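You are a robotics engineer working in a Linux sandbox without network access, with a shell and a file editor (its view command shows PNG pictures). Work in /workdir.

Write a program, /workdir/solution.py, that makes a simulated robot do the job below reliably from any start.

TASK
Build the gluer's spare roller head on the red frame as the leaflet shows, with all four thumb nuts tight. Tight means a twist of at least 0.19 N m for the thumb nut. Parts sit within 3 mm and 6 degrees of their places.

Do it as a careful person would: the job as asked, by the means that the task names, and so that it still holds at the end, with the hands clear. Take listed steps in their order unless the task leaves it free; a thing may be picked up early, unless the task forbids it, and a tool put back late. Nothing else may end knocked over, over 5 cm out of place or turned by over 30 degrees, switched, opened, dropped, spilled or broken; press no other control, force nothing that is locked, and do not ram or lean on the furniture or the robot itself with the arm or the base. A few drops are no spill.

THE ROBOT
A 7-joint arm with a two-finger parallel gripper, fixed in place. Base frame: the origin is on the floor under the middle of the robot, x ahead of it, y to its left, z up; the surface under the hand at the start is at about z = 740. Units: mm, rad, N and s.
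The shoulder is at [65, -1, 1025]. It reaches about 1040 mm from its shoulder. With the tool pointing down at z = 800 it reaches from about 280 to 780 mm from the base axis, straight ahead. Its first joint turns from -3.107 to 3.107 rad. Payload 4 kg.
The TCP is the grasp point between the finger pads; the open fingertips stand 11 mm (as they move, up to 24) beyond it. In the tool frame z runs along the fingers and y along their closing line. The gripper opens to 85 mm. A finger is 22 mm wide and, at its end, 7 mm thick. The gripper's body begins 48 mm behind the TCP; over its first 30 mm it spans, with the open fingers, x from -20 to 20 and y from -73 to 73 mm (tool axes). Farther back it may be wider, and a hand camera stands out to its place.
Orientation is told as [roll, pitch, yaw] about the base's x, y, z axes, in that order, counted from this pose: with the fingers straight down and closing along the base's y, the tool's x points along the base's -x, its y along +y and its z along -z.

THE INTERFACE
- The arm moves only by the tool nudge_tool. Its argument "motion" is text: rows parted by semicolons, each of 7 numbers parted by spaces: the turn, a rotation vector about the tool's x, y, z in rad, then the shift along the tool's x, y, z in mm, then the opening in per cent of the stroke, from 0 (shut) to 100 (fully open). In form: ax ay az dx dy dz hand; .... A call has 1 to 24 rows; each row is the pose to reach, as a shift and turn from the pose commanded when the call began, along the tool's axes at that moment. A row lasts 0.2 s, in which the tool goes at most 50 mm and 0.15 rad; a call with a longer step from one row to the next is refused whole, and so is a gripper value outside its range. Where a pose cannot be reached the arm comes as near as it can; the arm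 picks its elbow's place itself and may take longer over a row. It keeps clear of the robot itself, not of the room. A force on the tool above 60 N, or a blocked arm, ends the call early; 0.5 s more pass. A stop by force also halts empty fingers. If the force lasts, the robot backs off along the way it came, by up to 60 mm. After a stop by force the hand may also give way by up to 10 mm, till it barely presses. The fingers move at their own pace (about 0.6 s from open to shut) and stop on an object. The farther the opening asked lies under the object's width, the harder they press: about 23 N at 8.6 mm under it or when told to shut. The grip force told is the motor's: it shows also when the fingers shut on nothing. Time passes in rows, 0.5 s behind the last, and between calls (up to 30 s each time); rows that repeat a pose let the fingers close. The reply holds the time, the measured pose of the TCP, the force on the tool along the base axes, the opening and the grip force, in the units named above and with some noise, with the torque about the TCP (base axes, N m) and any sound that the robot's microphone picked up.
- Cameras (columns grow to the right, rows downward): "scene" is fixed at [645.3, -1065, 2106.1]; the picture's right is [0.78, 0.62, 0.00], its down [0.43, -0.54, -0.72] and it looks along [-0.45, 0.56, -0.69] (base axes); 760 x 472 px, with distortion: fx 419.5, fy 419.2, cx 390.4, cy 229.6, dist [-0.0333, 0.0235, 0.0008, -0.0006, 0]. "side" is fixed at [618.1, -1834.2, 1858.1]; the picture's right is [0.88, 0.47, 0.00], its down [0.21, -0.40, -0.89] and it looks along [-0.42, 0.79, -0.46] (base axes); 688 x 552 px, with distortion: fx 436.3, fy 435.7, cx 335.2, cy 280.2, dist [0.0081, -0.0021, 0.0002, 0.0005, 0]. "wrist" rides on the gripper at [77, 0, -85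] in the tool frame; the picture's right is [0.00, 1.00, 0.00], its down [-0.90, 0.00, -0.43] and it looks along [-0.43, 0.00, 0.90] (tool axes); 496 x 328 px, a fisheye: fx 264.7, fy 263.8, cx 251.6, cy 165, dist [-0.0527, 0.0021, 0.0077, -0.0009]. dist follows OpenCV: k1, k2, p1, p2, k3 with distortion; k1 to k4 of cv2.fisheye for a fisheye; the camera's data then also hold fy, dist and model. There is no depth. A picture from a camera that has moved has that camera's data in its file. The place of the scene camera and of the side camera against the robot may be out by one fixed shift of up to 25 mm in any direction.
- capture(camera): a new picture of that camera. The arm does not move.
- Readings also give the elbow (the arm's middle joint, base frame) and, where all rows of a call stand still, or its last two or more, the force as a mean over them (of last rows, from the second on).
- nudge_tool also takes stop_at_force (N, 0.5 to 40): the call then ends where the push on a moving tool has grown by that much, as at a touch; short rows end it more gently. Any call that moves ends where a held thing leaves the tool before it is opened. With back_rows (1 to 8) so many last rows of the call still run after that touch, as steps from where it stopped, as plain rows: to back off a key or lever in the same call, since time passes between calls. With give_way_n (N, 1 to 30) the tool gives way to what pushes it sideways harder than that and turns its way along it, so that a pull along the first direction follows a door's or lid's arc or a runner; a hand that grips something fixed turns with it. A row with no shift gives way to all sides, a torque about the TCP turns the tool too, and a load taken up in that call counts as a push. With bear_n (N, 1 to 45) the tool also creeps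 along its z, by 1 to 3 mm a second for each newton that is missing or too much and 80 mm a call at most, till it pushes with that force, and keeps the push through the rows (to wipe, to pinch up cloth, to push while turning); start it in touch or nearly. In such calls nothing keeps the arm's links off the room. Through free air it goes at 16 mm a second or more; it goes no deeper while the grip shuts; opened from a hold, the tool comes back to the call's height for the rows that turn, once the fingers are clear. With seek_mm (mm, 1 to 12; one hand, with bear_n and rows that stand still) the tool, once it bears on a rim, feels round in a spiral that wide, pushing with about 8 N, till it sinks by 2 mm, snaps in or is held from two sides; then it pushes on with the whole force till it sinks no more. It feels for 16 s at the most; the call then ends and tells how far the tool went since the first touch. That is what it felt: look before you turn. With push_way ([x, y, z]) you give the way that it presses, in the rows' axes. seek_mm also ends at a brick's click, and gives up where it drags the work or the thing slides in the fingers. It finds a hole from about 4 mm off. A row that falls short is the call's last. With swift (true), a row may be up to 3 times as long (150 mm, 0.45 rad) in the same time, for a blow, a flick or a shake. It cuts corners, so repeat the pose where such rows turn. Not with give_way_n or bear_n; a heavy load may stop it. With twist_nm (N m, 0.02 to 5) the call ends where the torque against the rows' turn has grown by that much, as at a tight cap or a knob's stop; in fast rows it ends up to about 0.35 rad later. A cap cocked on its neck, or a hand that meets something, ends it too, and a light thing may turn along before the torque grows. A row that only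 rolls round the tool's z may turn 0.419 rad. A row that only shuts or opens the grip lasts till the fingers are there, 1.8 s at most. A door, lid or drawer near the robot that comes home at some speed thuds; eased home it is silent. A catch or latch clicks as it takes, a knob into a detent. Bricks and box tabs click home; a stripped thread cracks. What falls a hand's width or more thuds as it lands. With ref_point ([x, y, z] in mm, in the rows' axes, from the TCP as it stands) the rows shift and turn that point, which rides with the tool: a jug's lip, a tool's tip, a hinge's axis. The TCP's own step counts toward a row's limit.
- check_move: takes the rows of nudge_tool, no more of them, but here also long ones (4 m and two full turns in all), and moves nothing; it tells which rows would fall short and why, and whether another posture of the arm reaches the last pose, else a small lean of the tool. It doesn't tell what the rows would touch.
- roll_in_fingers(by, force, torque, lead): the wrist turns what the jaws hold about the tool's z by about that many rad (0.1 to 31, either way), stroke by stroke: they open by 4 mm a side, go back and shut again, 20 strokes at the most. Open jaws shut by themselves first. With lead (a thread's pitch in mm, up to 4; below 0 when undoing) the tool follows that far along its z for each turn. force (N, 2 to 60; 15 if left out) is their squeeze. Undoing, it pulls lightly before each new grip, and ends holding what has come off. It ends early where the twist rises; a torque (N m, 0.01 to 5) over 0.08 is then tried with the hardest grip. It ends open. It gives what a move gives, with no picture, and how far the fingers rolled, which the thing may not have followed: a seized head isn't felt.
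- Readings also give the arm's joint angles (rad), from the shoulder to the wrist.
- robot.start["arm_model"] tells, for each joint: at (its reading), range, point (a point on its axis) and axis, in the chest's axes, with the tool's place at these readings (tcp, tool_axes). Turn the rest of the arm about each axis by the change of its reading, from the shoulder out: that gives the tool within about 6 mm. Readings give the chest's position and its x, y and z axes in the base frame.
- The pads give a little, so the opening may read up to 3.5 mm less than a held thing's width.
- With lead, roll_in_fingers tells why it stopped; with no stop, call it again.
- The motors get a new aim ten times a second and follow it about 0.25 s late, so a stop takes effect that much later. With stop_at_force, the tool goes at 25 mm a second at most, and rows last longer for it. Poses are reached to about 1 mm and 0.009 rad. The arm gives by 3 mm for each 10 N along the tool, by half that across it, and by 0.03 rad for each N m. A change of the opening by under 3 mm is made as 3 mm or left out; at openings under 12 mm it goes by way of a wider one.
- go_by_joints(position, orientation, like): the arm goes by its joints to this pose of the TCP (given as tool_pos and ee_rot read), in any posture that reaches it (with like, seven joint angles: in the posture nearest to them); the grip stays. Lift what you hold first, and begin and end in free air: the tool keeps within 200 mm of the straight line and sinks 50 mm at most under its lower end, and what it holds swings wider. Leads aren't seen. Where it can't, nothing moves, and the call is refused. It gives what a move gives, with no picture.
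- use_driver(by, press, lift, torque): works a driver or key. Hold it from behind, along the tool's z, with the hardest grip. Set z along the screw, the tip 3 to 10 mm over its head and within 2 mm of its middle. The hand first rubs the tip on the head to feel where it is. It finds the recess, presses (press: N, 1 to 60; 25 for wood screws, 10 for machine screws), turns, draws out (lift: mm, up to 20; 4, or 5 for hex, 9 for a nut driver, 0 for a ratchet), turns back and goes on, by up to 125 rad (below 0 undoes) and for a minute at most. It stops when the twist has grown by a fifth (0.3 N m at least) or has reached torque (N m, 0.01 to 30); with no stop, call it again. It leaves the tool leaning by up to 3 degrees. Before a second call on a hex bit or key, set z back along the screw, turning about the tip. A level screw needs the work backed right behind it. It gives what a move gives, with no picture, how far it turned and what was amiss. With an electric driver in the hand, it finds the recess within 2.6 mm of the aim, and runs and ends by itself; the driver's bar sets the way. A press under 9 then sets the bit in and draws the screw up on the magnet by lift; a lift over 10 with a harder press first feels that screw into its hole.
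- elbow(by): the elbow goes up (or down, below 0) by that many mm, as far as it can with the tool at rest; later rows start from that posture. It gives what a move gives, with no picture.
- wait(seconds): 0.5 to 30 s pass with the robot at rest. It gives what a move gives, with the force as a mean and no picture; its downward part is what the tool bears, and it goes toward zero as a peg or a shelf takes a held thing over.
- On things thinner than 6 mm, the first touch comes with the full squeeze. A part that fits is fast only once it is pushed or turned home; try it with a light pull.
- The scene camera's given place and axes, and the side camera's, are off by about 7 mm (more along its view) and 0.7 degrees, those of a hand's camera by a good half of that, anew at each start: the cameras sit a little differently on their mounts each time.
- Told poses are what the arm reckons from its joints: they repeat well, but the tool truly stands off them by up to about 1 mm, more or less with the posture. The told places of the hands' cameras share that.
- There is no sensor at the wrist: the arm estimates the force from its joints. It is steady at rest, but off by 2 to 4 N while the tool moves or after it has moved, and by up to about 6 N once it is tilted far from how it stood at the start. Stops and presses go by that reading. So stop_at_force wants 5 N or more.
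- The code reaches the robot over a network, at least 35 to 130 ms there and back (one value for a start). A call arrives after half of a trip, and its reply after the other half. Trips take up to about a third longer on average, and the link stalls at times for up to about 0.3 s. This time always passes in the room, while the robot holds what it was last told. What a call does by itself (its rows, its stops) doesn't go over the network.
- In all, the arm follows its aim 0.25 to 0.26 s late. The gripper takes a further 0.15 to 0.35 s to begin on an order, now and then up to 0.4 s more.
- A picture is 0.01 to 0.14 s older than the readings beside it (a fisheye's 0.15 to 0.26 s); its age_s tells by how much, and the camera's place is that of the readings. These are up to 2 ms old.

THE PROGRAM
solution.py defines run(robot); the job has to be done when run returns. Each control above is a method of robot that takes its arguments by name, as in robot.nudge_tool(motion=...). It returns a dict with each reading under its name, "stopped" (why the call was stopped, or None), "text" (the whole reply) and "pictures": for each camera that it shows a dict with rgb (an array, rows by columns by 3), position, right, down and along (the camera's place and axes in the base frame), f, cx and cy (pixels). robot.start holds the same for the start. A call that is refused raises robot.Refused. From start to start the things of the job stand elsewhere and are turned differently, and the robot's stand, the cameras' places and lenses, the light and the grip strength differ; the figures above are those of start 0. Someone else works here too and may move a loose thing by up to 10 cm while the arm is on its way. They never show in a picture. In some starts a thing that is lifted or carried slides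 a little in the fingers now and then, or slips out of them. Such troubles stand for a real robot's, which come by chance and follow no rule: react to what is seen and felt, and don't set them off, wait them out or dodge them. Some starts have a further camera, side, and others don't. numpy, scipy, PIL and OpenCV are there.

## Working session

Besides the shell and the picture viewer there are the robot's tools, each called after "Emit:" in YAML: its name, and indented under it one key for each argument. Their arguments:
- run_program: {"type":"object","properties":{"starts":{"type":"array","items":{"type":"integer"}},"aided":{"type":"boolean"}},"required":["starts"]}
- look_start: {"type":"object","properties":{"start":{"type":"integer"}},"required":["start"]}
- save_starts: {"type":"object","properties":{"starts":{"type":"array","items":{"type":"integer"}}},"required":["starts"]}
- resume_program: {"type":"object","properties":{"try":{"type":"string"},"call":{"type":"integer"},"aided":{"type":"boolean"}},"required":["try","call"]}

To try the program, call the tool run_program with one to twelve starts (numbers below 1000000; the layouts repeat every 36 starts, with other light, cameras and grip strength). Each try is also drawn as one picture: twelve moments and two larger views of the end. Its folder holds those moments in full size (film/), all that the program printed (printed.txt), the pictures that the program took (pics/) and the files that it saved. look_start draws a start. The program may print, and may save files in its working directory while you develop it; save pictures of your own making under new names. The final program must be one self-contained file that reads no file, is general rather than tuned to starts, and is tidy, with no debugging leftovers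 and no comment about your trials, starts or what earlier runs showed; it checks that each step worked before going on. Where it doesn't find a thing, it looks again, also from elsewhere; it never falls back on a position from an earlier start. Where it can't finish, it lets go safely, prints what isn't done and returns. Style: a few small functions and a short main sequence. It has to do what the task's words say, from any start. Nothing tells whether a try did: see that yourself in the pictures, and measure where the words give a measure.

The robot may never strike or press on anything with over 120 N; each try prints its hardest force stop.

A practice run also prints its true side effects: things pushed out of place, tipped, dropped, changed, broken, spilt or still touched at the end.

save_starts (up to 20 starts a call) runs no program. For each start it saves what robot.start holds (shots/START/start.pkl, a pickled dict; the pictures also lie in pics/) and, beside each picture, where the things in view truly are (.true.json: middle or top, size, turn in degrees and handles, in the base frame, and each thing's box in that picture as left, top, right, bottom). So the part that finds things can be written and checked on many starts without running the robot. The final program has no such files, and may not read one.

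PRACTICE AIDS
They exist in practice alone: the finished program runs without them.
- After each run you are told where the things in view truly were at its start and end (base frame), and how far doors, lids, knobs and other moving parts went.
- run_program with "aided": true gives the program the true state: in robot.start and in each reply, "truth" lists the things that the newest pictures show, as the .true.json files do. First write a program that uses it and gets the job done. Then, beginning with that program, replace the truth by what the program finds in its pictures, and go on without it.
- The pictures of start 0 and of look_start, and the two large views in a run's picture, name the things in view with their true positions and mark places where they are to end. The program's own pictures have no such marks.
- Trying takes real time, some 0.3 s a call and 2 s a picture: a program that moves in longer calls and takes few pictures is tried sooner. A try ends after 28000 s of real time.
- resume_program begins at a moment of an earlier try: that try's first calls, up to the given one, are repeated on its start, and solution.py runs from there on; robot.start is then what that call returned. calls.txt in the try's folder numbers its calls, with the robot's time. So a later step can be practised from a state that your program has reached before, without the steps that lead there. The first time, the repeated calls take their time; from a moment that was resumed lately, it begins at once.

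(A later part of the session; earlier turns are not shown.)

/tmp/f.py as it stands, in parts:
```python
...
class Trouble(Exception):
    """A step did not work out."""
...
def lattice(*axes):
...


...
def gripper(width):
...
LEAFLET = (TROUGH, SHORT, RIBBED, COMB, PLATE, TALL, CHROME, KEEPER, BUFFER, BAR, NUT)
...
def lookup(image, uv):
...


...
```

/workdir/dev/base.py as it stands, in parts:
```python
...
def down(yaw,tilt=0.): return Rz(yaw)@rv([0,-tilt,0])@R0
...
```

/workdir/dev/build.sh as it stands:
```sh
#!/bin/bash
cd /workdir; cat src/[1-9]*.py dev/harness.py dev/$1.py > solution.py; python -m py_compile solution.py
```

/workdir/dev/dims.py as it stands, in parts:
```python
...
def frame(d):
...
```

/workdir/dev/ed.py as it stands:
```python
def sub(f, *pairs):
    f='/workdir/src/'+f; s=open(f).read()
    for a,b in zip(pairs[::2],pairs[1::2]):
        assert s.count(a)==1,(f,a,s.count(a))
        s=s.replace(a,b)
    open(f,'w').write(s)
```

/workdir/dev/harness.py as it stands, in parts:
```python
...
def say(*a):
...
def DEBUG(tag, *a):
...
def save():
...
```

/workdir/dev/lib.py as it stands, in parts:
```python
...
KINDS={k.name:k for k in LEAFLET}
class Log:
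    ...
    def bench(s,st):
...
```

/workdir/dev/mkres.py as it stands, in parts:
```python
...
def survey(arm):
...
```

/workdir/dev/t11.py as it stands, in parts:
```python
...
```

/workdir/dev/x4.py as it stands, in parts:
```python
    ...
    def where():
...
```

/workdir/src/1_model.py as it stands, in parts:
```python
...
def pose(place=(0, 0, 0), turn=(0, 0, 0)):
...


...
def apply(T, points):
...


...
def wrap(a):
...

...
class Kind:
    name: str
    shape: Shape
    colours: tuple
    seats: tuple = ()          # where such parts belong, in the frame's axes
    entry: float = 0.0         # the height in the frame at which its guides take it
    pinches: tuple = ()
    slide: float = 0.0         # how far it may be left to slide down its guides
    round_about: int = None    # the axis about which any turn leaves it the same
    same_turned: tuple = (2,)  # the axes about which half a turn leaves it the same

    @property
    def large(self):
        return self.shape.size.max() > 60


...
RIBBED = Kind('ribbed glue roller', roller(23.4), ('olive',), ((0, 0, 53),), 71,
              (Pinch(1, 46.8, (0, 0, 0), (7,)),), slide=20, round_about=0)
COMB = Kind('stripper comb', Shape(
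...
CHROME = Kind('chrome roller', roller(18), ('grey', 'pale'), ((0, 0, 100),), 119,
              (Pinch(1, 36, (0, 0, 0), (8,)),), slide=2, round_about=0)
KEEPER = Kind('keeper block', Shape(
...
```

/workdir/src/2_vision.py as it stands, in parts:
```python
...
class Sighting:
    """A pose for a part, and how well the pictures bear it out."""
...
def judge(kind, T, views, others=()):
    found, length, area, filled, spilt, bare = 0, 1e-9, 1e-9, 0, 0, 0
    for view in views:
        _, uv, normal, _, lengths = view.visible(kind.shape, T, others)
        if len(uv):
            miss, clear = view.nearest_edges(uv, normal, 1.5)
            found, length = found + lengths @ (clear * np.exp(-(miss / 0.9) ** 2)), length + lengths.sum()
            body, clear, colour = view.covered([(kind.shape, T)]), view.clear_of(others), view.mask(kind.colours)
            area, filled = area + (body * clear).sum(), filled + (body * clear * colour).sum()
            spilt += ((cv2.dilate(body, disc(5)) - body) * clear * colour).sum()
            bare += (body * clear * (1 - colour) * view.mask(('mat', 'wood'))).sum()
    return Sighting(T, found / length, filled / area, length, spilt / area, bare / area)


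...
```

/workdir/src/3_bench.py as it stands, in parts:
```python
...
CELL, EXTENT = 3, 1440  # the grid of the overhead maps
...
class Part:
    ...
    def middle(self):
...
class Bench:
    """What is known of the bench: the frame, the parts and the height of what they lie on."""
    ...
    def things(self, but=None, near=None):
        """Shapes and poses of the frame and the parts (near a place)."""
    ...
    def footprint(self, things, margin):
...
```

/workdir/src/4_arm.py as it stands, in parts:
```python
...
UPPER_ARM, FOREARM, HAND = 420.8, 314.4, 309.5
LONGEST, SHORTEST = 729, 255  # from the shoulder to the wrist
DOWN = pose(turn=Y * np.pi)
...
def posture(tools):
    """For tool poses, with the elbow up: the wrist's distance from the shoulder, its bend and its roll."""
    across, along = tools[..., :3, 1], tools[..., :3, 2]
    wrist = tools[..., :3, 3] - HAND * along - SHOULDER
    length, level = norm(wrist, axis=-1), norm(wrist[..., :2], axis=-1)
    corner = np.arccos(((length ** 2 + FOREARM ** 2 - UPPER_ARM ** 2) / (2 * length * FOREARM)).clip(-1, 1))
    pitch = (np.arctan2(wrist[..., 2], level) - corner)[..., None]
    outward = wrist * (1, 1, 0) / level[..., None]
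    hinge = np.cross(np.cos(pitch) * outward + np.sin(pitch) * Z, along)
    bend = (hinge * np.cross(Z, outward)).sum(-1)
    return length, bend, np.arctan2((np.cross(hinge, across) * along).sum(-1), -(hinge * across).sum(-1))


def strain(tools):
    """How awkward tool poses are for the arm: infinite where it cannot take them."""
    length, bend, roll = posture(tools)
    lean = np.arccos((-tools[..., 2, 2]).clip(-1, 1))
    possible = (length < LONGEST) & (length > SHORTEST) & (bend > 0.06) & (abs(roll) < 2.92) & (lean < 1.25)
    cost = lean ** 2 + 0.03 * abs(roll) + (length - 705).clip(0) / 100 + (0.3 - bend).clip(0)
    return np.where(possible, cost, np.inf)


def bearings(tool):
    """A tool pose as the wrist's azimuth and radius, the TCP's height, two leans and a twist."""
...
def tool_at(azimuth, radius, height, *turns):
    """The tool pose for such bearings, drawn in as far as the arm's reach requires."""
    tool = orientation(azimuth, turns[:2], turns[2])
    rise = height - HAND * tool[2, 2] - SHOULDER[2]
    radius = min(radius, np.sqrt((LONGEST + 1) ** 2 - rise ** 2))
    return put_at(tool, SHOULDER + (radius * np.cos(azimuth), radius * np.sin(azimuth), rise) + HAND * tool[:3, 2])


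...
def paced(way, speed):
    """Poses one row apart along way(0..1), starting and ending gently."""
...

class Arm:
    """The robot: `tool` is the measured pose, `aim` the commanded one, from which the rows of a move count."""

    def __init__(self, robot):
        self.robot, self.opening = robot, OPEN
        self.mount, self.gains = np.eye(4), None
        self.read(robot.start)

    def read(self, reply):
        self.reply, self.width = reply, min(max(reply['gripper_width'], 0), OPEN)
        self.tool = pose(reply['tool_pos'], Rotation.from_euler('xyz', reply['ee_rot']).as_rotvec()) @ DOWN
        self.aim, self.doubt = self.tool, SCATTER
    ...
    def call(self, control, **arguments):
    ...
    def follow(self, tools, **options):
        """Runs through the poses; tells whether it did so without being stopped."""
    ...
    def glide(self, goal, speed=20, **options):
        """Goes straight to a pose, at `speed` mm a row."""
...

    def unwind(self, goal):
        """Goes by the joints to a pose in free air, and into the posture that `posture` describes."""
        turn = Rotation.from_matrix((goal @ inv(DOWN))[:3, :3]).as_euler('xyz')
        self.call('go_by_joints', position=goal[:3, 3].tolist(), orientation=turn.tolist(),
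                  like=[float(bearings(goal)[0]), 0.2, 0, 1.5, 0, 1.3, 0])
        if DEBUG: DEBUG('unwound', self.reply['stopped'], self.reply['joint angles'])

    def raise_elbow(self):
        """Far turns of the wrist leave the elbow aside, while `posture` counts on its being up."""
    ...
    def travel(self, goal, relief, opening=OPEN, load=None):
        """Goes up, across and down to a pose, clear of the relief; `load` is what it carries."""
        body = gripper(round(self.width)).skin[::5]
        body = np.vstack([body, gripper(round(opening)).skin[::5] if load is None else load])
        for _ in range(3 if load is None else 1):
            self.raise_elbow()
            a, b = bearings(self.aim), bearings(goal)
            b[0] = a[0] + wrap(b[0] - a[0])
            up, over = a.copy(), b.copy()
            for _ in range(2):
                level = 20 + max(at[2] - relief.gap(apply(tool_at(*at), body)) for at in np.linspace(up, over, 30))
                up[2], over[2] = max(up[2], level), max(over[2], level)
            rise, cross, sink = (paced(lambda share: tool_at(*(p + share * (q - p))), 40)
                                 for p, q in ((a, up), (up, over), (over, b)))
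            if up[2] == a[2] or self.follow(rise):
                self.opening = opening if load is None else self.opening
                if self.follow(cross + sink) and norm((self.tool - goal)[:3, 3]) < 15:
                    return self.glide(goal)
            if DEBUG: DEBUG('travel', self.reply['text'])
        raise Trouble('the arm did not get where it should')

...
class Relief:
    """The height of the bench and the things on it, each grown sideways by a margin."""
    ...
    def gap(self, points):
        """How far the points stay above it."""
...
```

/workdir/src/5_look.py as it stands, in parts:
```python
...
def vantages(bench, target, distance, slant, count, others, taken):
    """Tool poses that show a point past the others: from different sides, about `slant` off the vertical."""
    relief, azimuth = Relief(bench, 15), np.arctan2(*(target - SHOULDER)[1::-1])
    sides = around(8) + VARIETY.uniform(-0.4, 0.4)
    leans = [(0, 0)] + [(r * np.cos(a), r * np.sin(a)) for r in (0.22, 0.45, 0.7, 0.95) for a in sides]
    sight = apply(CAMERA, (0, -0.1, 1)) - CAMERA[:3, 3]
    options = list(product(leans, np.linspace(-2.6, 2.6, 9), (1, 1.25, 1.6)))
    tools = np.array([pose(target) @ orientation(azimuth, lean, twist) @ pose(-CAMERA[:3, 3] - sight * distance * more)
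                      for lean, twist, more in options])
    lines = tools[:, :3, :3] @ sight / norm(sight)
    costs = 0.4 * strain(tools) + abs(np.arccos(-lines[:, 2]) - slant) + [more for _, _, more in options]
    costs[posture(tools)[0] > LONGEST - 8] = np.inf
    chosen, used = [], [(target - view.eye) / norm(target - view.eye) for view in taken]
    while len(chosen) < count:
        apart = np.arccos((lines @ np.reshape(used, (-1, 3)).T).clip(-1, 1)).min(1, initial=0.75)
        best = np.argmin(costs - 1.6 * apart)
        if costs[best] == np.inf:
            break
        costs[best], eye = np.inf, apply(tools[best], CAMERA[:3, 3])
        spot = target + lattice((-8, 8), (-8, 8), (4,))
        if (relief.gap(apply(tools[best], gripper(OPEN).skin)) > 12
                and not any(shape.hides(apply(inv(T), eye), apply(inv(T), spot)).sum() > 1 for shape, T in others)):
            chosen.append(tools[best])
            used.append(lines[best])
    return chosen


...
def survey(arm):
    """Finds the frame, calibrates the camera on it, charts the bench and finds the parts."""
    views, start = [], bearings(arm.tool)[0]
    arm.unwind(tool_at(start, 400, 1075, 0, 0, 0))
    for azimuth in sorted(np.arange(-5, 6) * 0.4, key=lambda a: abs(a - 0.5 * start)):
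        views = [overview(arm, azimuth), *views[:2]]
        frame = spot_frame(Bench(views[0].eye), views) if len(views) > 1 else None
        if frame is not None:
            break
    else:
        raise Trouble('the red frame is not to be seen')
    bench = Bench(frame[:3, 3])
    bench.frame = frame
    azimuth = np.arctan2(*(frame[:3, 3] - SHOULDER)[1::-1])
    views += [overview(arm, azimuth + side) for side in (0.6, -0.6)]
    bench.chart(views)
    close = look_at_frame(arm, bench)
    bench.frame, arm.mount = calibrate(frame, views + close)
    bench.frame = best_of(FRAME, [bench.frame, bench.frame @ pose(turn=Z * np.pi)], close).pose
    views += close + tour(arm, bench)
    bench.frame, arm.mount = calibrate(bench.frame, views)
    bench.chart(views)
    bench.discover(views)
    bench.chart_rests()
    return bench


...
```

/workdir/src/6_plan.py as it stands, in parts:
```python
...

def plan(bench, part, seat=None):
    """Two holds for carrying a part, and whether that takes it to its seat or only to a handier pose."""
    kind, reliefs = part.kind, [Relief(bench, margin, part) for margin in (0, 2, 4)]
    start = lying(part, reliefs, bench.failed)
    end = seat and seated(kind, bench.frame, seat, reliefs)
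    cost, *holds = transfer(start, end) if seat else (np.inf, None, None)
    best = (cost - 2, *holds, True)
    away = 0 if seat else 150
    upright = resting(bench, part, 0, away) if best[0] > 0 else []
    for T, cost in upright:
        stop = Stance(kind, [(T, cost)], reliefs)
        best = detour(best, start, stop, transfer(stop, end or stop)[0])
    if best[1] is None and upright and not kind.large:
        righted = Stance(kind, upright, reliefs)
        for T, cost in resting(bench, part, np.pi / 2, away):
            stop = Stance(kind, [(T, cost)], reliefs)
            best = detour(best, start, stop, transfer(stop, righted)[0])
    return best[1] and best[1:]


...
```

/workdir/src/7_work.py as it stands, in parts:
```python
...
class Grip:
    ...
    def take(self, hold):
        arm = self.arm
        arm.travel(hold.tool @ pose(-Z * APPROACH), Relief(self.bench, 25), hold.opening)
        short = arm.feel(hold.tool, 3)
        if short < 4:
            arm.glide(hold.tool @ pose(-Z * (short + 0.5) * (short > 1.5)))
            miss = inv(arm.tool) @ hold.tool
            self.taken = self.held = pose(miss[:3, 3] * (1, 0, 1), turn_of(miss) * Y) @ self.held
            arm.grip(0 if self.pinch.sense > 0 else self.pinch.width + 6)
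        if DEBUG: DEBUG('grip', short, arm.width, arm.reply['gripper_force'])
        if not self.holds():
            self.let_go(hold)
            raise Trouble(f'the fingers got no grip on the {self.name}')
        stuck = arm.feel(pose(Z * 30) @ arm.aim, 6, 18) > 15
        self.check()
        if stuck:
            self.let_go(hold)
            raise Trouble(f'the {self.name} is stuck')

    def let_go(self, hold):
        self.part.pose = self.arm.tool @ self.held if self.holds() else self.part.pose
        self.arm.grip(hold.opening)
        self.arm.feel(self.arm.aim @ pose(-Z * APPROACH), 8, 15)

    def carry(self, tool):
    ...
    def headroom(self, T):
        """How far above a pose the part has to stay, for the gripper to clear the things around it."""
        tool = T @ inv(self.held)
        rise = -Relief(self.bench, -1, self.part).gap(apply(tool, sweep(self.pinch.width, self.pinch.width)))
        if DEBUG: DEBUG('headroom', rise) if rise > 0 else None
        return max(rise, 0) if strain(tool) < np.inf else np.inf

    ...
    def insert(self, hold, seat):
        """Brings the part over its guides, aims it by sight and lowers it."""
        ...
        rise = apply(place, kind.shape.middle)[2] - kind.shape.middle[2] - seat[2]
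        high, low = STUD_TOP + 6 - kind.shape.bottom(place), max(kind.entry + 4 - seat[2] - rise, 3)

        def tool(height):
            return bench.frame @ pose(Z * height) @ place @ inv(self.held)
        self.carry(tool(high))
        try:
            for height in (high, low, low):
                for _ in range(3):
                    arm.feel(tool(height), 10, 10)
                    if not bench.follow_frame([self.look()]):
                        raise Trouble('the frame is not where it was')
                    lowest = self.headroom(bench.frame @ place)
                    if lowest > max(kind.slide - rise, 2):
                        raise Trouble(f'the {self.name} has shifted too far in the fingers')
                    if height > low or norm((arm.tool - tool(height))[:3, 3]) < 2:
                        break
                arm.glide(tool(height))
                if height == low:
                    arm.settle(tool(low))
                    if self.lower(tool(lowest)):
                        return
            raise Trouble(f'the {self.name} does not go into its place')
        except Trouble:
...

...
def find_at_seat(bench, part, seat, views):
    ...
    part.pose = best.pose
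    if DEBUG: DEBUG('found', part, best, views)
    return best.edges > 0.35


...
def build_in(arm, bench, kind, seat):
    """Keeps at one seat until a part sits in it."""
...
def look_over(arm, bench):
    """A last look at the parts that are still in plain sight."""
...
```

```bash
cd /workdir && python - <<'E'
import sys; sys.path.insert(0,'dev')
from ed import sub
# --- shiny rollers show less of their outline
sub('1_model.py', """    same_turned: tuple = (2,)  # the axes about which half a turn leaves it the same
""", """    same_turned: tuple = (2,)  # the axes about which half a turn leaves it the same
    plain: float = 1.0         # the share of its outline that is not lost in reflections
""", "slide=20, round_about=0)", "slide=20, round_about=0, plain=0.9)",
"slide=2, round_about=0)", "slide=2, round_about=0, plain=0.8)")
sub('2_vision.py', "return Sighting(T, found / length, ", "return Sighting(T, found / length / kind.plain, ")
sub('7_work.py', """    if DEBUG: DEBUG('found', part, best, views)
    return best.edges > 0.35
""", """    if DEBUG: DEBUG('found', part, best, views)
    return best.edges > 0.3
""", "return max(rise, 0) if strain(tool) < np.inf else np.inf", "return max(rise, 0) if strain(tool, reserve=0) < np.inf else np.inf")
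# --- limits of the arm
sub('4_arm.py', "LONGEST, SHORTEST = 729, 255  # from the shoulder to the wrist", "LONGEST, SHORTEST = 732, 245  # from the shoulder to the wrist",
"""    hinge = np.cross(np.cos(pitch) * outward + np.sin(pitch) * Z, along)
    bend = (hinge * np.cross(Z, outward)).sum(-1)
""", """    forearm = np.cos(pitch) * outward + np.sin(pitch) * Z
    hinge = np.cross(forearm, along)
    bend = np.arctan2((hinge * np.cross(Z, outward)).sum(-1), (forearm * along).sum(-1))
""", '''def strain(tools):
    """How awkward tool poses are for the arm: infinite where it cannot take them."""
''', '''def strain(tools, reserve=1):
    """How awkward tool poses are for the arm: infinite where it cannot take them with a reserve for corrections."""
''', """    possible = (length < LONGEST) & (length > SHORTEST) & (bend > 0.06) & (abs(roll) < 2.92) & (lean < 1.25)
    cost = lean ** 2 + 0.03 * abs(roll) + (length - 705).clip(0) / 100 + (0.3 - bend).clip(0)
    return np.where(possible, cost, np.inf)
""", """    spare = np.min([(LONGEST - length) / 3, (length - SHORTEST) / 10, (bend - 0.02) / 0.07, (2.02 - bend) / 0.07,
                    (3.02 - abs(roll)) / 0.1, (1.35 - lean) / 0.1], axis=0)
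    cost = lean ** 2 + 0.03 * abs(roll) + (length - 705).clip(0) / 100 + 1.5 * (abs(bend - 1) - 0.7).clip(0)
    return np.where(spare > reserve, cost, np.inf)
""", "np.sqrt((LONGEST + 1) ** 2 - rise ** 2)", "np.sqrt((LONGEST - 2) ** 2 - rise ** 2)",
'''    def unwind(self, goal):
        """Goes by the joints to a pose in free air, and into the posture that `posture` describes."""
        turn = Rotation.from_matrix((goal @ inv(DOWN))[:3, :3]).as_euler('xyz')
        self.call('go_by_joints', position=goal[:3, 3].tolist(), orientation=turn.tolist(),
                  like=[float(bearings(goal)[0]), 0.2, 0, 1.5, 0, 1.3, 0])
''', '''    def unwind(self):
        """Goes up into free air, and there by the joints into the posture that `posture` describes."""
        self.glide(pose(Z * max(1040 - self.aim[2, 3], 0)) @ self.aim)
        azimuth = float(bearings(self.tool)[0])
        goal = tool_at(azimuth, 400, 1075, 0, 0, 0)
        turn = Rotation.from_matrix((goal @ inv(DOWN))[:3, :3]).as_euler('xyz')
        self.call('go_by_joints', position=goal[:3, 3].tolist(), orientation=turn.tolist(),
                  like=[azimuth, 0.2, 0, 1.5, 0, 1.3, 0])
''', '''        for _ in range(3 if load is None else 1):
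            self.raise_elbow()
            a, b = bearings(self.aim), bearings(goal)
            b[0] = a[0] + wrap(b[0] - a[0])
            up, over = a.copy(), b.copy()
            for _ in range(2):
                level = 20 + max(at[2] - relief.gap(apply(tool_at(*at), body)) for at in np.linspace(up, over, 30))
                up[2], over[2] = max(up[2], level), max(over[2], level)
            rise, cross, sink = (paced(lambda share: tool_at(*(p + share * (q - p))), 40)
                                 for p, q in ((a, up), (up, over), (over, b)))
            if up[2] == a[2] or self.follow(rise):
                self.opening = opening if load is None else self.opening
                if self.follow(cross + sink) and norm((self.tool - goal)[:3, 3]) < 15:
                    return self.glide(goal)
            if DEBUG: DEBUG('travel', self.reply['text'])
        raise''', '''        for _ in range(3):
            self.raise_elbow()
            rise, onward = route(self.aim, goal, relief, body)
            if self.follow(rise):
                self.opening = opening if load is None else self.opening
                if self.follow(onward) and norm((self.tool - goal)[:3, 3]) < 15:
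                    return self.glide(goal)
            if DEBUG: DEBUG('travel', self.reply['text'])
            if 'out of reach' in self.reply['text']:
                self.unwind()
            elif load is not None:
                break
        raise''', '''

class Arm:
''', '''

def route(start, goal, relief, body):
    """The poses that lift the body's points clear of the relief, and those that take them across and down."""
    a, b = bearings(start), bearings(goal)
    b[0] = a[0] + wrap(b[0] - a[0])
    up, over = a.copy(), b.copy()
    for _ in range(2):
        level = 20 + max(at[2] - relief.gap(apply(tool_at(*at), body)) for at in np.linspace(up, over, 30))
        up[2], over[2] = max(up[2], level), max(over[2], level)
    rise, cross, sink = (paced(lambda share: tool_at(*(p + share * (q - p))), 40)
                         for p, q in ((a, up), (up, over), (over, b)))
    return rise if up[2] > a[2] else [], cross + sink


class Arm:
''')
sub('5_look.py', "    costs[posture(tools)[0] > LONGEST - 8] = np.inf\n", "    costs += (340 - posture(tools)[0]).clip(0) / 100  # near its base the arm's elbow swings aside\n",
"costs = 0.4 * strain(tools) + ", "costs = 0.4 * strain(tools, reserve=2) + ",
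"    arm.unwind(tool_at(start, 400, 1075, 0, 0, 0))\n", "    arm.unwind()\n")
E
grep -n "LONGEST\|SHORTEST" src/*.py; sed -n '/^def vantages/,/^def look_at/p' src/5_look.py
```

```text
src/4_arm.py:6:LONGEST, SHORTEST = 732, 245  # from the shoulder to the wrist
src/4_arm.py:30:    spare = np.min([(LONGEST - length) / 3, (length - SHORTEST) / 10, (bend - 0.02) / 0.07, (2.02 - bend) / 0.07,
src/4_arm.py:56:    radius = min(radius, np.sqrt((LONGEST - 2) ** 2 - rise ** 2))
def vantages(bench, target, distance, slant, count, others, taken):
    """Tool poses that show a point past the others: from different sides, about `slant` off the vertical."""
    relief, azimuth = Relief(bench, 15), np.arctan2(*(target - SHOULDER)[1::-1])
    sides = around(8) + VARIETY.uniform(-0.4, 0.4)
    leans = [(0, 0)] + [(r * np.cos(a), r * np.sin(a)) for r in (0.22, 0.45, 0.7, 0.95) for a in sides]
    sight = apply(CAMERA, (0, -0.1, 1)) - CAMERA[:3, 3]
    options = list(product(leans, np.linspace(-2.6, 2.6, 9), (1, 1.25, 1.6)))
    tools = np.array([pose(target) @ orientation(azimuth, lean, twist) @ pose(-CAMERA[:3, 3] - sight * distance * more)
                      for lean, twist, more in options])
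    lines = tools[:, :3, :3] @ sight / norm(sight)
    costs = 0.4 * strain(tools, reserve=2) + abs(np.arccos(-lines[:, 2]) - slant) + [more for _, _, more in options]
    costs += (340 - posture(tools)[0]).clip(0) / 100  # near its base the arm's elbow swings aside
    chosen, used = [], [(target - view.eye) / norm(target - view.eye) for view in taken]
    while len(chosen) < count:
        apart = np.arccos((lines @ np.reshape(used, (-1, 3)).T).clip(-1, 1)).min(1, initial=0.75)
        best = np.argmin(costs - 1.6 * apart)
        if costs[best] == np.inf:
            break
        costs[best], eye = np.inf, apply(tools[best], CAMERA[:3, 3])
        spot = target + lattice((-8, 8), (-8, 8), (4,))
        if (relief.gap(apply(tools[best], gripper(OPEN).skin)) > 12
                and not any(shape.hides(apply(inv(T), eye), apply(inv(T), spot)).sum() > 1 for shape, T in others)):
            chosen.append(tools[best])
            used.append(lines[best])
    return chosen


def look_at(arm, bench, target, distance, slant, count, part=None, taken=()):
```

```bash
cd /workdir && python - <<'E'
import sys; sys.path.insert(0,'dev')
from ed import sub
sub('6_plan.py', '''

def plan(bench, part, seat=None):
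''', '''

def inland(bench, part, tool, width):
    """A low tool pose that has a held part well away from the bench's edge, over which a slip would lose it."""
    relief, room = Relief(bench, 25, part), CELL * cv2.distanceTransform(bench.area, cv2.DIST_L2, 5)
    body = np.vstack([apply(tool, gripper(round(width)).skin[::5]), apply(part.pose, part.kind.shape.edges)])
    shifts = np.array([shift + Z * max(28 - relief.gap(body + shift), 0)
                       for shift in lattice(*[np.arange(-135, 136, 15)] * 2, (0,))])
    tools = np.array([pose(shift) @ tool for shift in shifts])
    inside = lookup(room, ((part.middle + shifts)[:, :2] - bench.corner) / CELL).clip(0, 130)
    costs = norm(shifts * (1, 1, 1.5), axis=1) / 3 - inside + 20 * strain(tools)
    return tools[costs.argmin()] if costs.min() < -20 - inside[len(inside) // 2] else None


def plan(bench, part, seat=None):
''')
sub('7_work.py', '''            raise Trouble(f'the {self.name} is stuck')
''', '''            raise Trouble(f'the {self.name} is stuck')
        self.part.pose = arm.tool @ self.held
        safer = inland(self.bench, self.part, arm.aim, arm.width)
        if DEBUG: DEBUG('inland', (safer - arm.aim)[:3, 3]) if safer is not None else None
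        if safer is not None:
            self.carry(safer)
''')
E
cd dev; cat > t55.py <<'E'
from replay import *
ims=[]
for run in sys.argv[1:]:
    L=Log(run); st=[n for n in L.notes if n[1]=='state'][0]; m=[n for n in L.notes if n[1]=='maps'][0]
    B=Bench(m[2]+EXTENT//2); B.frame=st[2][0]; B.parts=[Part(KINDS[n],T,s) for n,T,s in st[2][1]]; B.ground,B.bare,B.area,B.boards=m[3]+740.,m[4],m[5],m[6]
    im=np.dstack([B.area*60+np.uint8((B.ground>741)*50)+B.footprint(B.things(),0)*90]*3).astype(np.uint8); im=cv2.resize(im,None,fx=2,fy=2)
    for k in LEAFLET:
        for seat in k.seats:
            ours=sorted([p for p in B.parts if p.kind is k and p.seat is None],key=lambda one: norm(one.middle-apply(B.frame,seat)))
            if not ours: continue
            p=ours[0]; w=plan(B,p,seat)
            if w:
                tool=pose(Z*30)@w[0].tool; p.pose=pose(Z*30)@p.pose; t=time.time(); T=inland(B,p,tool,w[0].grasp.pinch.width)
                a=(p.middle[:2]-B.corner)/CELL*2
                if T is not None:
                    s=(T-tool)[:3,3]; b=a+s[:2]/CELL*2; print(run,k.name,s,'%.2f'%(time.time()-t)); cv2.arrowedLine(im,tuple(a.astype(int)),tuple(b.astype(int)),(0,0,255) if s[2]>30 else (0,255,0),1,cv2.LINE_AA,tipLength=.15)
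                else: cv2.circle(im,tuple(a.astype(int)),3,(255,100,0),-1)
            p.pose,p.seat=B.frame@pose(seat),seat
    ims.append(im[130:830,130:830])
cv2.imwrite('../pics/a.png',np.hstack(ims))
E
python t55.py 042_start361 042_start20
```

```text
042_start361 keeper block [30.   45.   15.92] 0.08
042_start361 green buffer [45. 45.  0.] 0.07
042_start361 bridge bar [45. 45.  0.] 0.08
042_start361 bridge bar [45. 45.  0.] 0.08
042_start361 thumb nut [60. 45.  0.] 0.07
042_start361 thumb nut [75.   75.    7.57] 0.08
042_start20 keeper block [60. 45.  0.] 0.06
042_start20 green buffer [30. 30.  0.] 0.06
042_start20 green buffer [75.   75.    6.42] 0.06
042_start20 bridge bar [45. 45.  0.] 0.06
042_start20 bridge bar [45. 45.  0.] 0.06
042_start20 thumb nut [60. 60.  0.] 0.06
042_start20 thumb nut [75.   75.    6.61] 0.06
```

View /workdir/pics/a.png

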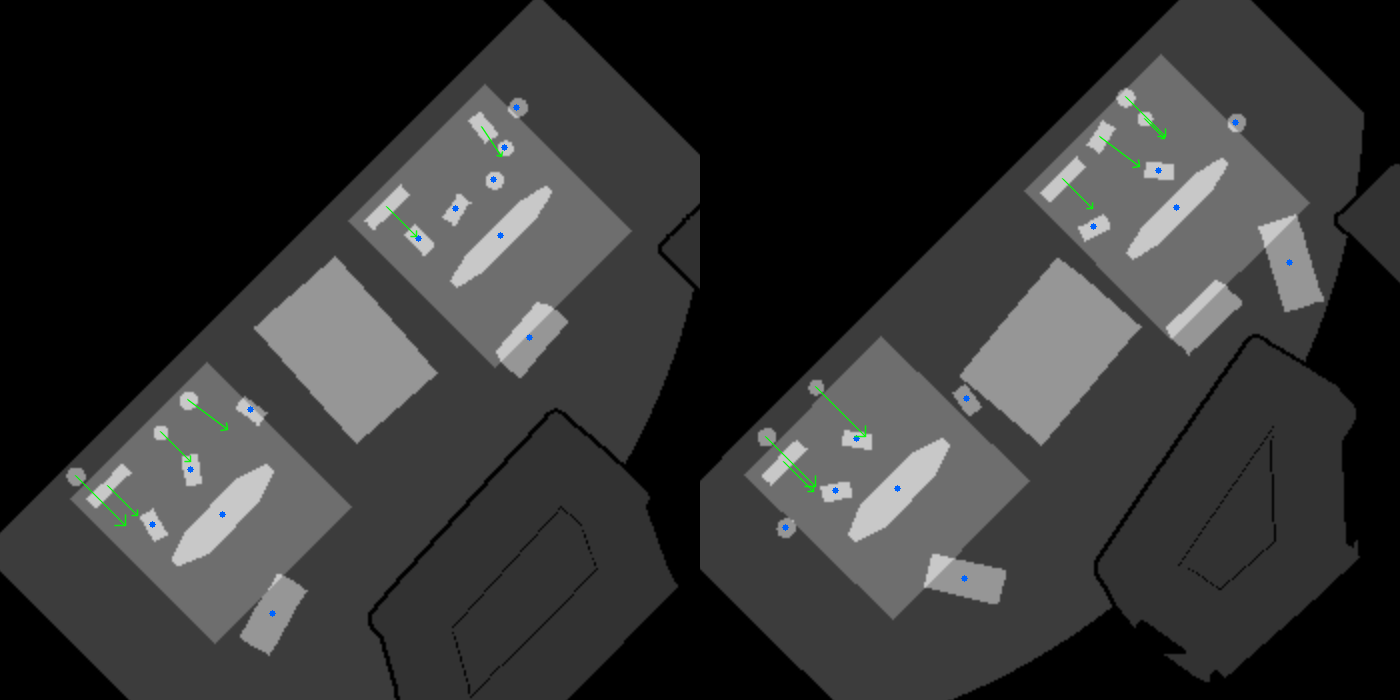

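```bash
cd /workdir && tail -n +9 dev/rs.py | cut -c1-200 | head -40; ls dev/*.py | tr '\n' ' '; awk '$2>1795 && $2<1822' runs/042_start367/calls.txt
```

```text
# displaces the seated trough by chosen offsets and eases it in
def run(robot):
    try:
        arm=Arm(robot); bench=survey(arm); DEBUG('state',bench); seat=TROUGH.seats[0]
        part=[p for p in bench.parts if p.kind is TROUGH][0]; part.pose=bench.frame@pose(seat)
        for off in [None,(2.5,0,0),(0,2.5,0),(-3,-3,0),(1,0,0.05),(-1,5,-0.05),(7,0,0)]:
            say('OFFSET',off)
            if off:
                home=bench.frame@pose(seat); tool=min((a@grasps(TROUGH)[0].tool for a in aliases(TROUGH)),key=lambda t:strain(home@t))
                arm.travel(pose(Z*45)@home@tool,Relief(bench,25),10); arm.feel(home@tool,5); arm.grip(30)
                arm.glide(pose(Z*12)@home@tool,4); g=home@pose((off[0],off[1],0),Z*off[2])@tool
                arm.glide(pose(Z*12)@g,4); arm.glide(pose(Z*8)@g,4); arm.grip(10); arm.feel(pose(Z*45)@g,8,15)
            ok=confirm(arm,bench,part,seat); say('RESULT',ok)
            if not ok: break
    finally: save()
dev/ba.py dev/base.py dev/cam.py dev/col.py dev/col2.py dev/col3.py dev/core.py dev/cs.py dev/dims.py dev/dims2.py dev/ed.py dev/harness.py dev/leaf.py dev/lib.py dev/maps.py dev/mkhold.py dev/mkres.py dev/none.py dev/ortho.py dev/quick.py dev/replay.py dev/rs.py dev/sh7.py dev/show.py dev/stat.py dev/t1.py dev/t10.py dev/t11.py dev/t12.py dev/t13.py dev/t14.py dev/t15.py dev/t16.py dev/t17.py dev/t18.py dev/t19.py dev/t2.py dev/t20.py dev/t21.py dev/t22.py dev/t23.py dev/t24.py dev/t3.py dev/t30.py dev/t31.py dev/t32.py dev/t33.py dev/t4.py dev/t40.py dev/t41.py dev/t42.py dev/t43.py dev/t44.py dev/t5.py dev/t50.py dev/t51.py dev/t52.py dev/t53.py dev/t54.py dev/t55.py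 dev/t6.py dev/t7.py dev/t8.py dev/t9.py dev/truths.py dev/try7.py dev/unused.py dev/uw.py dev/v.py dev/x1.py dev/x10.py dev/x2.py dev/x3.py dev/x4.py dev/x5.py dev/x6.py dev/x7.py dev/x8.py dev/x9.py 932 1797.6 s roll_in_fingers
933 1799.0 s nudge_tool
934 1801.0 s nudge_tool
935 1803.6 s elbow
936 1804.4 s nudge_tool
937 1807.2 s nudge_tool
938 1808.1 s elbow
939 1809.0 s elbow
940 1809.8 s nudge_tool
941 1810.7 s elbow
942 1811.6 s elbow
943 1812.4 s nudge_tool
944 1813.3 s elbow
945 1814.2 s elbow
946 1816.5 s nudge_tool
947 1817.4 s nudge_tool
948 1818.2 s nudge_tool
949 1818.2 s capture
950 1819.3 s elbow
951 1820.2 s elbow
952 1821.4 s nudge_tool
```

```bash
cd /workdir && cat > dev/x20.py <<'E'
# goes on with the seats that are still empty
def run(robot):
    try:
        arm=Arm(robot); bench=survey(arm); DEBUG('state',bench); say('joints',arm.reply['joint angles'],arm.tool[:3,3])
        for kind in LEAFLET:
            for seat in kind.seats:
                if not any(p.kind is kind and p.seat==seat for p in bench.parts): build_in(arm,bench,kind,seat)
        look_over(arm,bench); print('done')
    finally: save()
E
python dev/mkres.py 042_start367 135 x20 && dev/build.sh rs
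```

```text
state of picture 135 call 918
```

Emit:
resume_program:
  try: "042_start367"
  call: 941

```text
start 367: the program ran to its end; ended at 2648 s after 195 calls; force stops 0; side effects: none; picture: runs/043_start367/film.png
truly, at the start (base frame, mm): roller frame middle [432.0, 231.0, 823.0], turned -144.0 degrees; glue trough middle [836.0, 68.0, 762.0], turned -151.0 degrees; short bearing block middle [361.0, 353.0, 760.0], turned 131.0 degrees; tall bearing block middle [129.0, 465.0, 773.0], turned 162.0 degrees; keeper block middle [215.0, 369.0, 759.0], turned 89.0 degrees; green buffer middle [169.0, 402.0, 758.0], turned 118.0 degrees; bridge bar middle [110.0, 414.0, 763.0], turned 45.0 degrees; short bearing block middle [598.0, 51.0, 760.0], turned -141.0 degrees; tall bearing block middle [634.0, -39.0, 773.0], turned 5.0 degrees; keeper block middle [684.0, -71.0, 759.0], turned -46.0 degrees; green buffer middle [587.0, -64.0, 758.0], turned -45.0 degrees; bridge bar middle [527.0, -4.0, 763.0], turned 45.0 degrees; ribbed glue roller middle [281.0, 457.0, 775.0], turned -45.0 degrees; chrome roller middle [698.0, 40.0, 775.0], turned -45.0 degrees; brass feed plate middle [405.0, 528.0, 756.0], turned -178.0 degrees; stripper comb middle [787.0, 187.0, 752.0], turned -60.0 degrees
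truly, at the end (base frame, mm): roller frame middle [432.0, 231.0, 823.0], turned -144.0 degrees; glue trough middle [432.0, 231.0, 767.0], turned -144.0 degrees; tall bearing block middle [501.0, 281.0, 826.0], turned 36.0 degrees; keeper block middle [363.0, 181.0, 859.0], turned 36.0 degrees; bridge bar middle [501.0, 280.0, 887.0], turned -144.0 degrees; short bearing block middle [502.0, 281.0, 791.0], turned -144.0 degrees; tall bearing block middle [363.0, 181.0, 826.0], turned 36.0 degrees; keeper block middle [501.0, 280.0, 859.0], turned -144.0 degrees; green buffer middle [502.0, 279.0, 872.0], turned -99.0 degrees; bridge bar middle [364.0, 181.0, 887.0], turned 36.0 degrees; ribbed glue roller middle [433.0, 231.0, 792.0], turned -144.0 degrees; chrome roller middle [432.0, 231.0, 839.0], turned 36.0 degrees; brass feed plate middle [402.0, 272.0, 818.0], turned -144.0 degrees; stripper comb middle [462.0, 190.0, 818.0], turned -144.0 degrees; thumb nut middle [486.0, 301.0, 899.0], turned 170.0 degrees; thumb nut middle [379.0, 160.0, 899.0], turned 86.0 degrees
done
```

```bash
cd /workdir; cut -c1-260 runs/043_start367/log.txt
```

```text
p0 state missing [] 99 MB 2 cpu
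p0 joints [1.957, 1.44, 2.433, 2.117, -1.016, 2.049, -3.06] [204.9 296.3 947. ]
p0 elbow 259.26 None
p0 elbow 259.26 None
p0 travel tool_pos: [204.7, 294.8, 944.9] / wrist_force: [-1.3, -0.9, 1.2] / ft_torque: [-0.22, -0.38, -0.17] / gripper_width: 85.3 / gripper_force: 0.1 / out of reach, approached as far as the arm can: row 1 (row 1: joint 6, 7 at its end (1 is at the shoulder
p0 unwound None [1.227, 0.218, -0.026, 1.515, 0.009, 1.412, -0.009]
p3 == thumb nut [140. 330. 750.] tilt 12 merit 0.81 t 1840.2
p3 plan w24 o38 lean3 c0.0 > w24 o38 lean15 c0.1 at [ 75. 540. 740.] tip [-0. -0. 11.] False
p3 grip 0.41 23.1 27.6
p3 inland [75.   75.    5.55]
p4 hand [ 0.3  0.4  0.   0.   0.  -0. ] e0.54 SLID [ 0.8  0.6 -0.2  0.3  4.  -0. ] e0.77
p7 == thumb nut [ 627. -104.  757.] tilt 0 merit 0.75 t 1901.4
p7 plan w24 o38 lean0 c0.0 > w24 o32 lean0 c0.7 at [348. 202. 899.] tip [0. 0. 5.] True
p7 elbow 42.28 None
p7 grip 0.45 24.4 27.9
p7 inland [45. 45.  0.]
p8 hand [ 0.4  0.1 -0.   0.  -0.   0. ] e0.62
p8 frame [ 0.5  0.6 -0.  -0.4] e0.63 l497
p9 hand [ 0. -0.  0.  0. -0.  0.] e0.61
p9 frame [ 0.   0.2 -0.  -0. ] e0.67 l492
p9 settled [0.67 0.14 0.21] [ 0.11 -0.17 -0.01] 0.28
p9 lowered 0.21 11.46
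p9 roll : 15.359 / strokes: 6 927.8 -2.74
p9 roll : 15.708 / strokes: 6 922.7 -2.7
p9 roll : 7.069 / strokes: 4 / stopped: the twist at the wrist rose to the torque asked for 922.6 -2.34
p9 elbow 25.77 None
p12 == thumb nut [ 668. -145.  757.] tilt 0 merit 0.81 t 2154.3
p12 plan w24 o38 lean0 c0.0 > w24 o32 lean0 c0.7 at [516. 259. 899.] tip [0. 0. 5.] True
p12 elbow -55.45 None
p12 grip 0.81 24.4 27.7
p12 inland [45. 45.  0.]
p13 hand [ 0.2  0.2 -0.   0.  -0.   0. ] e0.61
p13 frame [ 0.9 -0.6  0.   0.1] e0.58 l879
p14 hand [ 0.  0. -0. -0.  0. -0.] e0.56
p14 frame [-0.6  0.  -0.  -0.1] e0.57 l906
p14 settled [ 0.28 -0.08 -0.4 ] [ 0.11 -0.11 -0.18] 0.28
p14 lowered -0.3 10.93
p14 roll : 16.057 / strokes: 6 928.2 -2.99
p14 roll : 15.708 / strokes: 6 921.6 -3.03
p14 roll : 6.301 / strokes: 5 / stopped: the twist at the wrist rose to the torque asked for 923.2 -0.5
p15 elbow -39.87 None
p17 == thumb nut [ 74. 540. 748.] tilt 0 merit 0.79 t 2410.7
p17 plan w24 o38 lean0 c0.0 > w24 o32 lean0 c0.7 at [485. 301. 899.] tip [0. 0. 5.] True
p17 grip 0.35 23.1 27.5
p17 inland [ 30.   -30.     6.44]
p18 hand [-0.4  0.3 -0.   0.  -0.   0. ] e0.55
p18 frame [ 0.4  0.6  0.  -0.1] e0.59 l802
p19 hand [ 0.  0. -0.  0. -0.  0.] e0.54
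p19 frame [-0.3 -0.  -0.   0. ] e0.54 l842
p19 settled [ 0.05 -0.11 -0.51] [ 0.06  0.11 -0.08] 0.26
p19 lowered -0.41 10.58
p19 roll : 16.057 / strokes: 6 926.2 -3.05
p19 roll : 15.708 / strokes: 6 921.2 -3.06
p19 roll : 5.847 / strokes: 4 / stopped: the twist at the wrist rose to the torque asked for 924.2 -2.45
p23 frame [-0.8 -0.2 -0.1  0.2] e0.64 l4349
p23 last stripper comb 0.69 3560.19 [-0.28  0.21 -0.07]
p23 last feed plate 0.7 2415.36 [-0.52 -0.    0.23]
p23 last bridge bar 0.54 928.15 [ 0.14 -0.08 -0.02]
p23 last bridge bar 0.48 825.77 [-0.07 -0.12  0.04]
p23 last thumb nut 0.7 734.78 [0.13 0.24 0.  ]
p23 last thumb nut 0.68 548.96 [-0.11 -0.12 -0.04]
p23 last thumb nut 0.7 710.44 [ 0.06  0.12 -0.07]
p23 last thumb nut 0.68 678.94 [ 0.02 -0.12  0.06]
```

```bash
cd /workdir && for f in runs/042_start*/log.txt; do echo "## $f $(tail -1 $f)"; awk '$2=="=="{k=$3" "$4} $2=="probe"{n++; pk=k} $2=="lowered"&&($3>3){print $1,k,"caught",$3} $2=="headroom"{print $1,k,$0} $2=="ease"{e++} $2=="slid"{print} $2=="check"&&$4>2.0&&k!="glue trough"{print k,$0} END{print "probes",n,"eases",e}' $f | cut -c1-130; done; grep -h "roll" runs/042_start*/log.txt | grep -v roller | awk '{print $4}' | paste -sd' ' | cut -c1-900
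```

```text
## runs/042_start20/log.txt p217 end 276 MB 352 cpu
p24 glue trough p24 headroom 3.02
p36 slid [12.2, 1.7, 0.5] None 70.8
p40 slid [8.5, 9.4, 0.2] None 70.5
p103 tall bearing caught 75.9
p103 tall bearing caught 63.3
p103 tall bearing caught 43.0
p118 chrome roller caught 6.61
p121 chrome roller caught 7.53
chrome roller p131 check shift 12.3 tilt 7.0 [ 5.6 -4.2 10.1] e0.49 l1362
p209 slid [-7.4, -18.3, 1.2] None 19.2
probes 26 eases 1
## runs/042_start24/log.txt p187 end 286 MB 305 cpu
p31 glue trough caught 5.3
probes  eases 2
## runs/042_start29/log.txt p248 again missing ['chrome roller'] 410 MB 874 cpu
p25 glue trough caught 3.7
p33 slid [8.1, 9.4, -0.5] None 70.0
probes  eases 3
## runs/042_start30/log.txt p164 end 251 MB 271 cpu
p69 tall bearing caught 16.07
p76 tall bearing caught 76.36
p93 keeper block p93 headroom 8.4
green buffer p114 check shift 8.3 tilt 0.0 [0.4 2.5 7.8] e0.48 l356
probes 6 eases 1
## runs/042_start31/log.txt p171 end 262 MB 258 cpu
p109 keeper block caught 6.44
p144 thumb nut caught 8.02
p154 thumb nut caught 7.99
probes 7 eases 
## runs/042_start32/log.txt p156 end 239 MB 217 cpu
p25 glue trough caught 4.09
p34 short bearing caught 40.71
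p41 short bearing caught 29.01
p55 stripper comb caught 5.95
p76 tall bearing caught 24.32
p142 thumb nut caught 10.02
probes 7 eases 1
## runs/042_start33/log.txt p173 end 257 MB 284 cpu
p25 glue trough caught 4.64
p29 slid [8.3, 8.2, 0.5] None 69.9
p66 feed plate caught 6.98
bridge bar p131 check shift 2.8 tilt 6.4 [ 1.3 -0.2 -2.5] e0.62 l759
bridge bar p136 check shift 2.2 tilt 6.2 [ 1.1  0.3 -1.8] e0.62 l775
p138 bridge bar caught 21.98
bridge bar p140 check shift 3.0 tilt 5.5 [ 1.3 -0.8 -2.6] e0.62 l757
p155 thumb nut caught 7.34
p165 slid [-24.5, -18.6, 6.4] None 18.4
probes 5 eases 1
## runs/042_start34/log.txt p151 end 244 MB 216 cpu
p76 tall bearing caught 75.97
probes 1 eases 1
## runs/042_start35/log.txt p160 end 258 MB 239 cpu
green buffer p113 check shift 3.7 tilt 0.0 [1.1 1.2 3.3] e0.46 l345
probes  eases 1
## runs/042_start361/log.txt p301 end 418 MB 554 cpu
p45 short bearing caught 97.65
p45 short bearing caught 85.55
p52 short bearing caught 100.05
p59 ribbed glue caught 6.31
p168 thumb nut caught 6.42
p177 thumb nut p177 headroom 2.76
probes 13 eases 
## runs/042_start364/log.txt p183 end 255 MB 260 cpu
p29 slid [10.6, 4.4, -2.6] None 70.4
p63 stripper comb caught 7.24
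p175 slid [-5.3, -5.6, -4.2] None 18.4
probes 1 eases 1
## runs/042_start367/log.txt p154 end 248 MB 218 cpu
probes  eases 
15.533 15.708 6.51 15.882 15.533 7.191 15.708 15.533 6.51 15.708 15.708 6.51 16.232 12.566 9.442 16.232 12.566 9.006 15.359 15.708 7.191 15.533 15.708 6.51 15.882 15.708 6.51 15.533 15.708 6.999 15.882 15.708 6.51 15.708 15.708 6.301 15.533 15.708 6.51 15.708 15.708 6.336 15.533 15.708 6.51 15.708 15.708 6.301 15.533 15.708 7.191 15.708 15.708 6.51 15.708 15.708 6.51 15.882 12.566 9.669 15.533 15.708 6.51 15.359 15.708 7.191 16.057 15.708 5.847 16.057 15.708 5.864 16.755 12.566 8.988 16.581 12.566 8.988 16.057 15.708 5.847 16.057 15.708 5.847 15.708 15.708 6.51 16.057 15.708 5.864 15.708 15.708 6.51 15.882 15.708 6.283 16.232 15.708 5.847 16.232 15.708 5.864 15.533 15.708 6.51 16.057 15.708 5.847 16.057 15.708 5.864 15.359 15.708 7.191 15.359 15.708 7.47 16.581 12.566 8.988
```

```bash
cd /workdir && grep -h "plan" runs/042_start*/log.txt | awk '{c1=substr($6,2)+0; c2=substr($11,2)+0; if (c1+c2>1.6) print}' | cut -c1-140; ls -la --time-style=full-iso runs/042_start*/log.txt | awk '{print $7,$9}'
```

```text
p19 plan w2 o16 lean48 c0.8 > w2 o16 lean50 c1.3 at [349. 458. 748.] tip [-65.  -7.  19.] False
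p76 plan w4 o74 lean30 c3.4 > w4 o18 lean30 c0.6 at [346. 467. 749.] tip [-0. 23. 11.] False
p82 plan w4 o18 lean28 c2.2 > w4 o12 lean30 c0.3 at [591. 390. 811.] tip [44. 23. 12.] True
p157 plan w24 o38 lean45 c0.8 > w24 o38 lean45 c1.0 at [699. -36. 752.] tip [0. 3. 6.] False
p163 plan w24 o38 lean50 c1.1 > w24 o32 lean0 c0.7 at [457. 314. 899.] tip [ 0. -5.  8.] True
p53 plan w4 o18 lean22 c2.0 > w4 o12 lean20 c0.2 at [512. 401. 811.] tip [ 0. 23. 11.] True
p64 plan w4 o74 lean21 c3.3 > w4 o12 lean20 c0.2 at [539. 283. 811.] tip [-0. 23. 11.] True
p57 plan w4 o74 lean42 c5.3 > w4 o18 lean40 c1.5 at [821. -18. 740.] tip [ 9. 23. 11.] False
p51 plan w4 o18 lean10 c2.0 > w4 o12 lean0 c0.0 at [462. 189. 811.] tip [ 0. 23.  8.] True
19:52:15.161810606 runs/042_start20/log.txt
19:36:51.617776852 runs/042_start24/log.txt
19:23:54.733748457 runs/042_start29/log.txt
19:35:53.101774713 runs/042_start30/log.txt
19:34:50.229772415 runs/042_start31/log.txt
19:32:46.245767884 runs/042_start32/log.txt
19:38:09.153779686 runs/042_start33/log.txt
19:29:03.737759751 runs/042_start34/log.txt
19:30:16.297762403 runs/042_start35/log.txt
19:50:15.005806215 runs/042_start361/log.txt
19:35:19.813773496 runs/042_start364/log.txt
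19:08:59.721715745 runs/042_start367/log.txt
```

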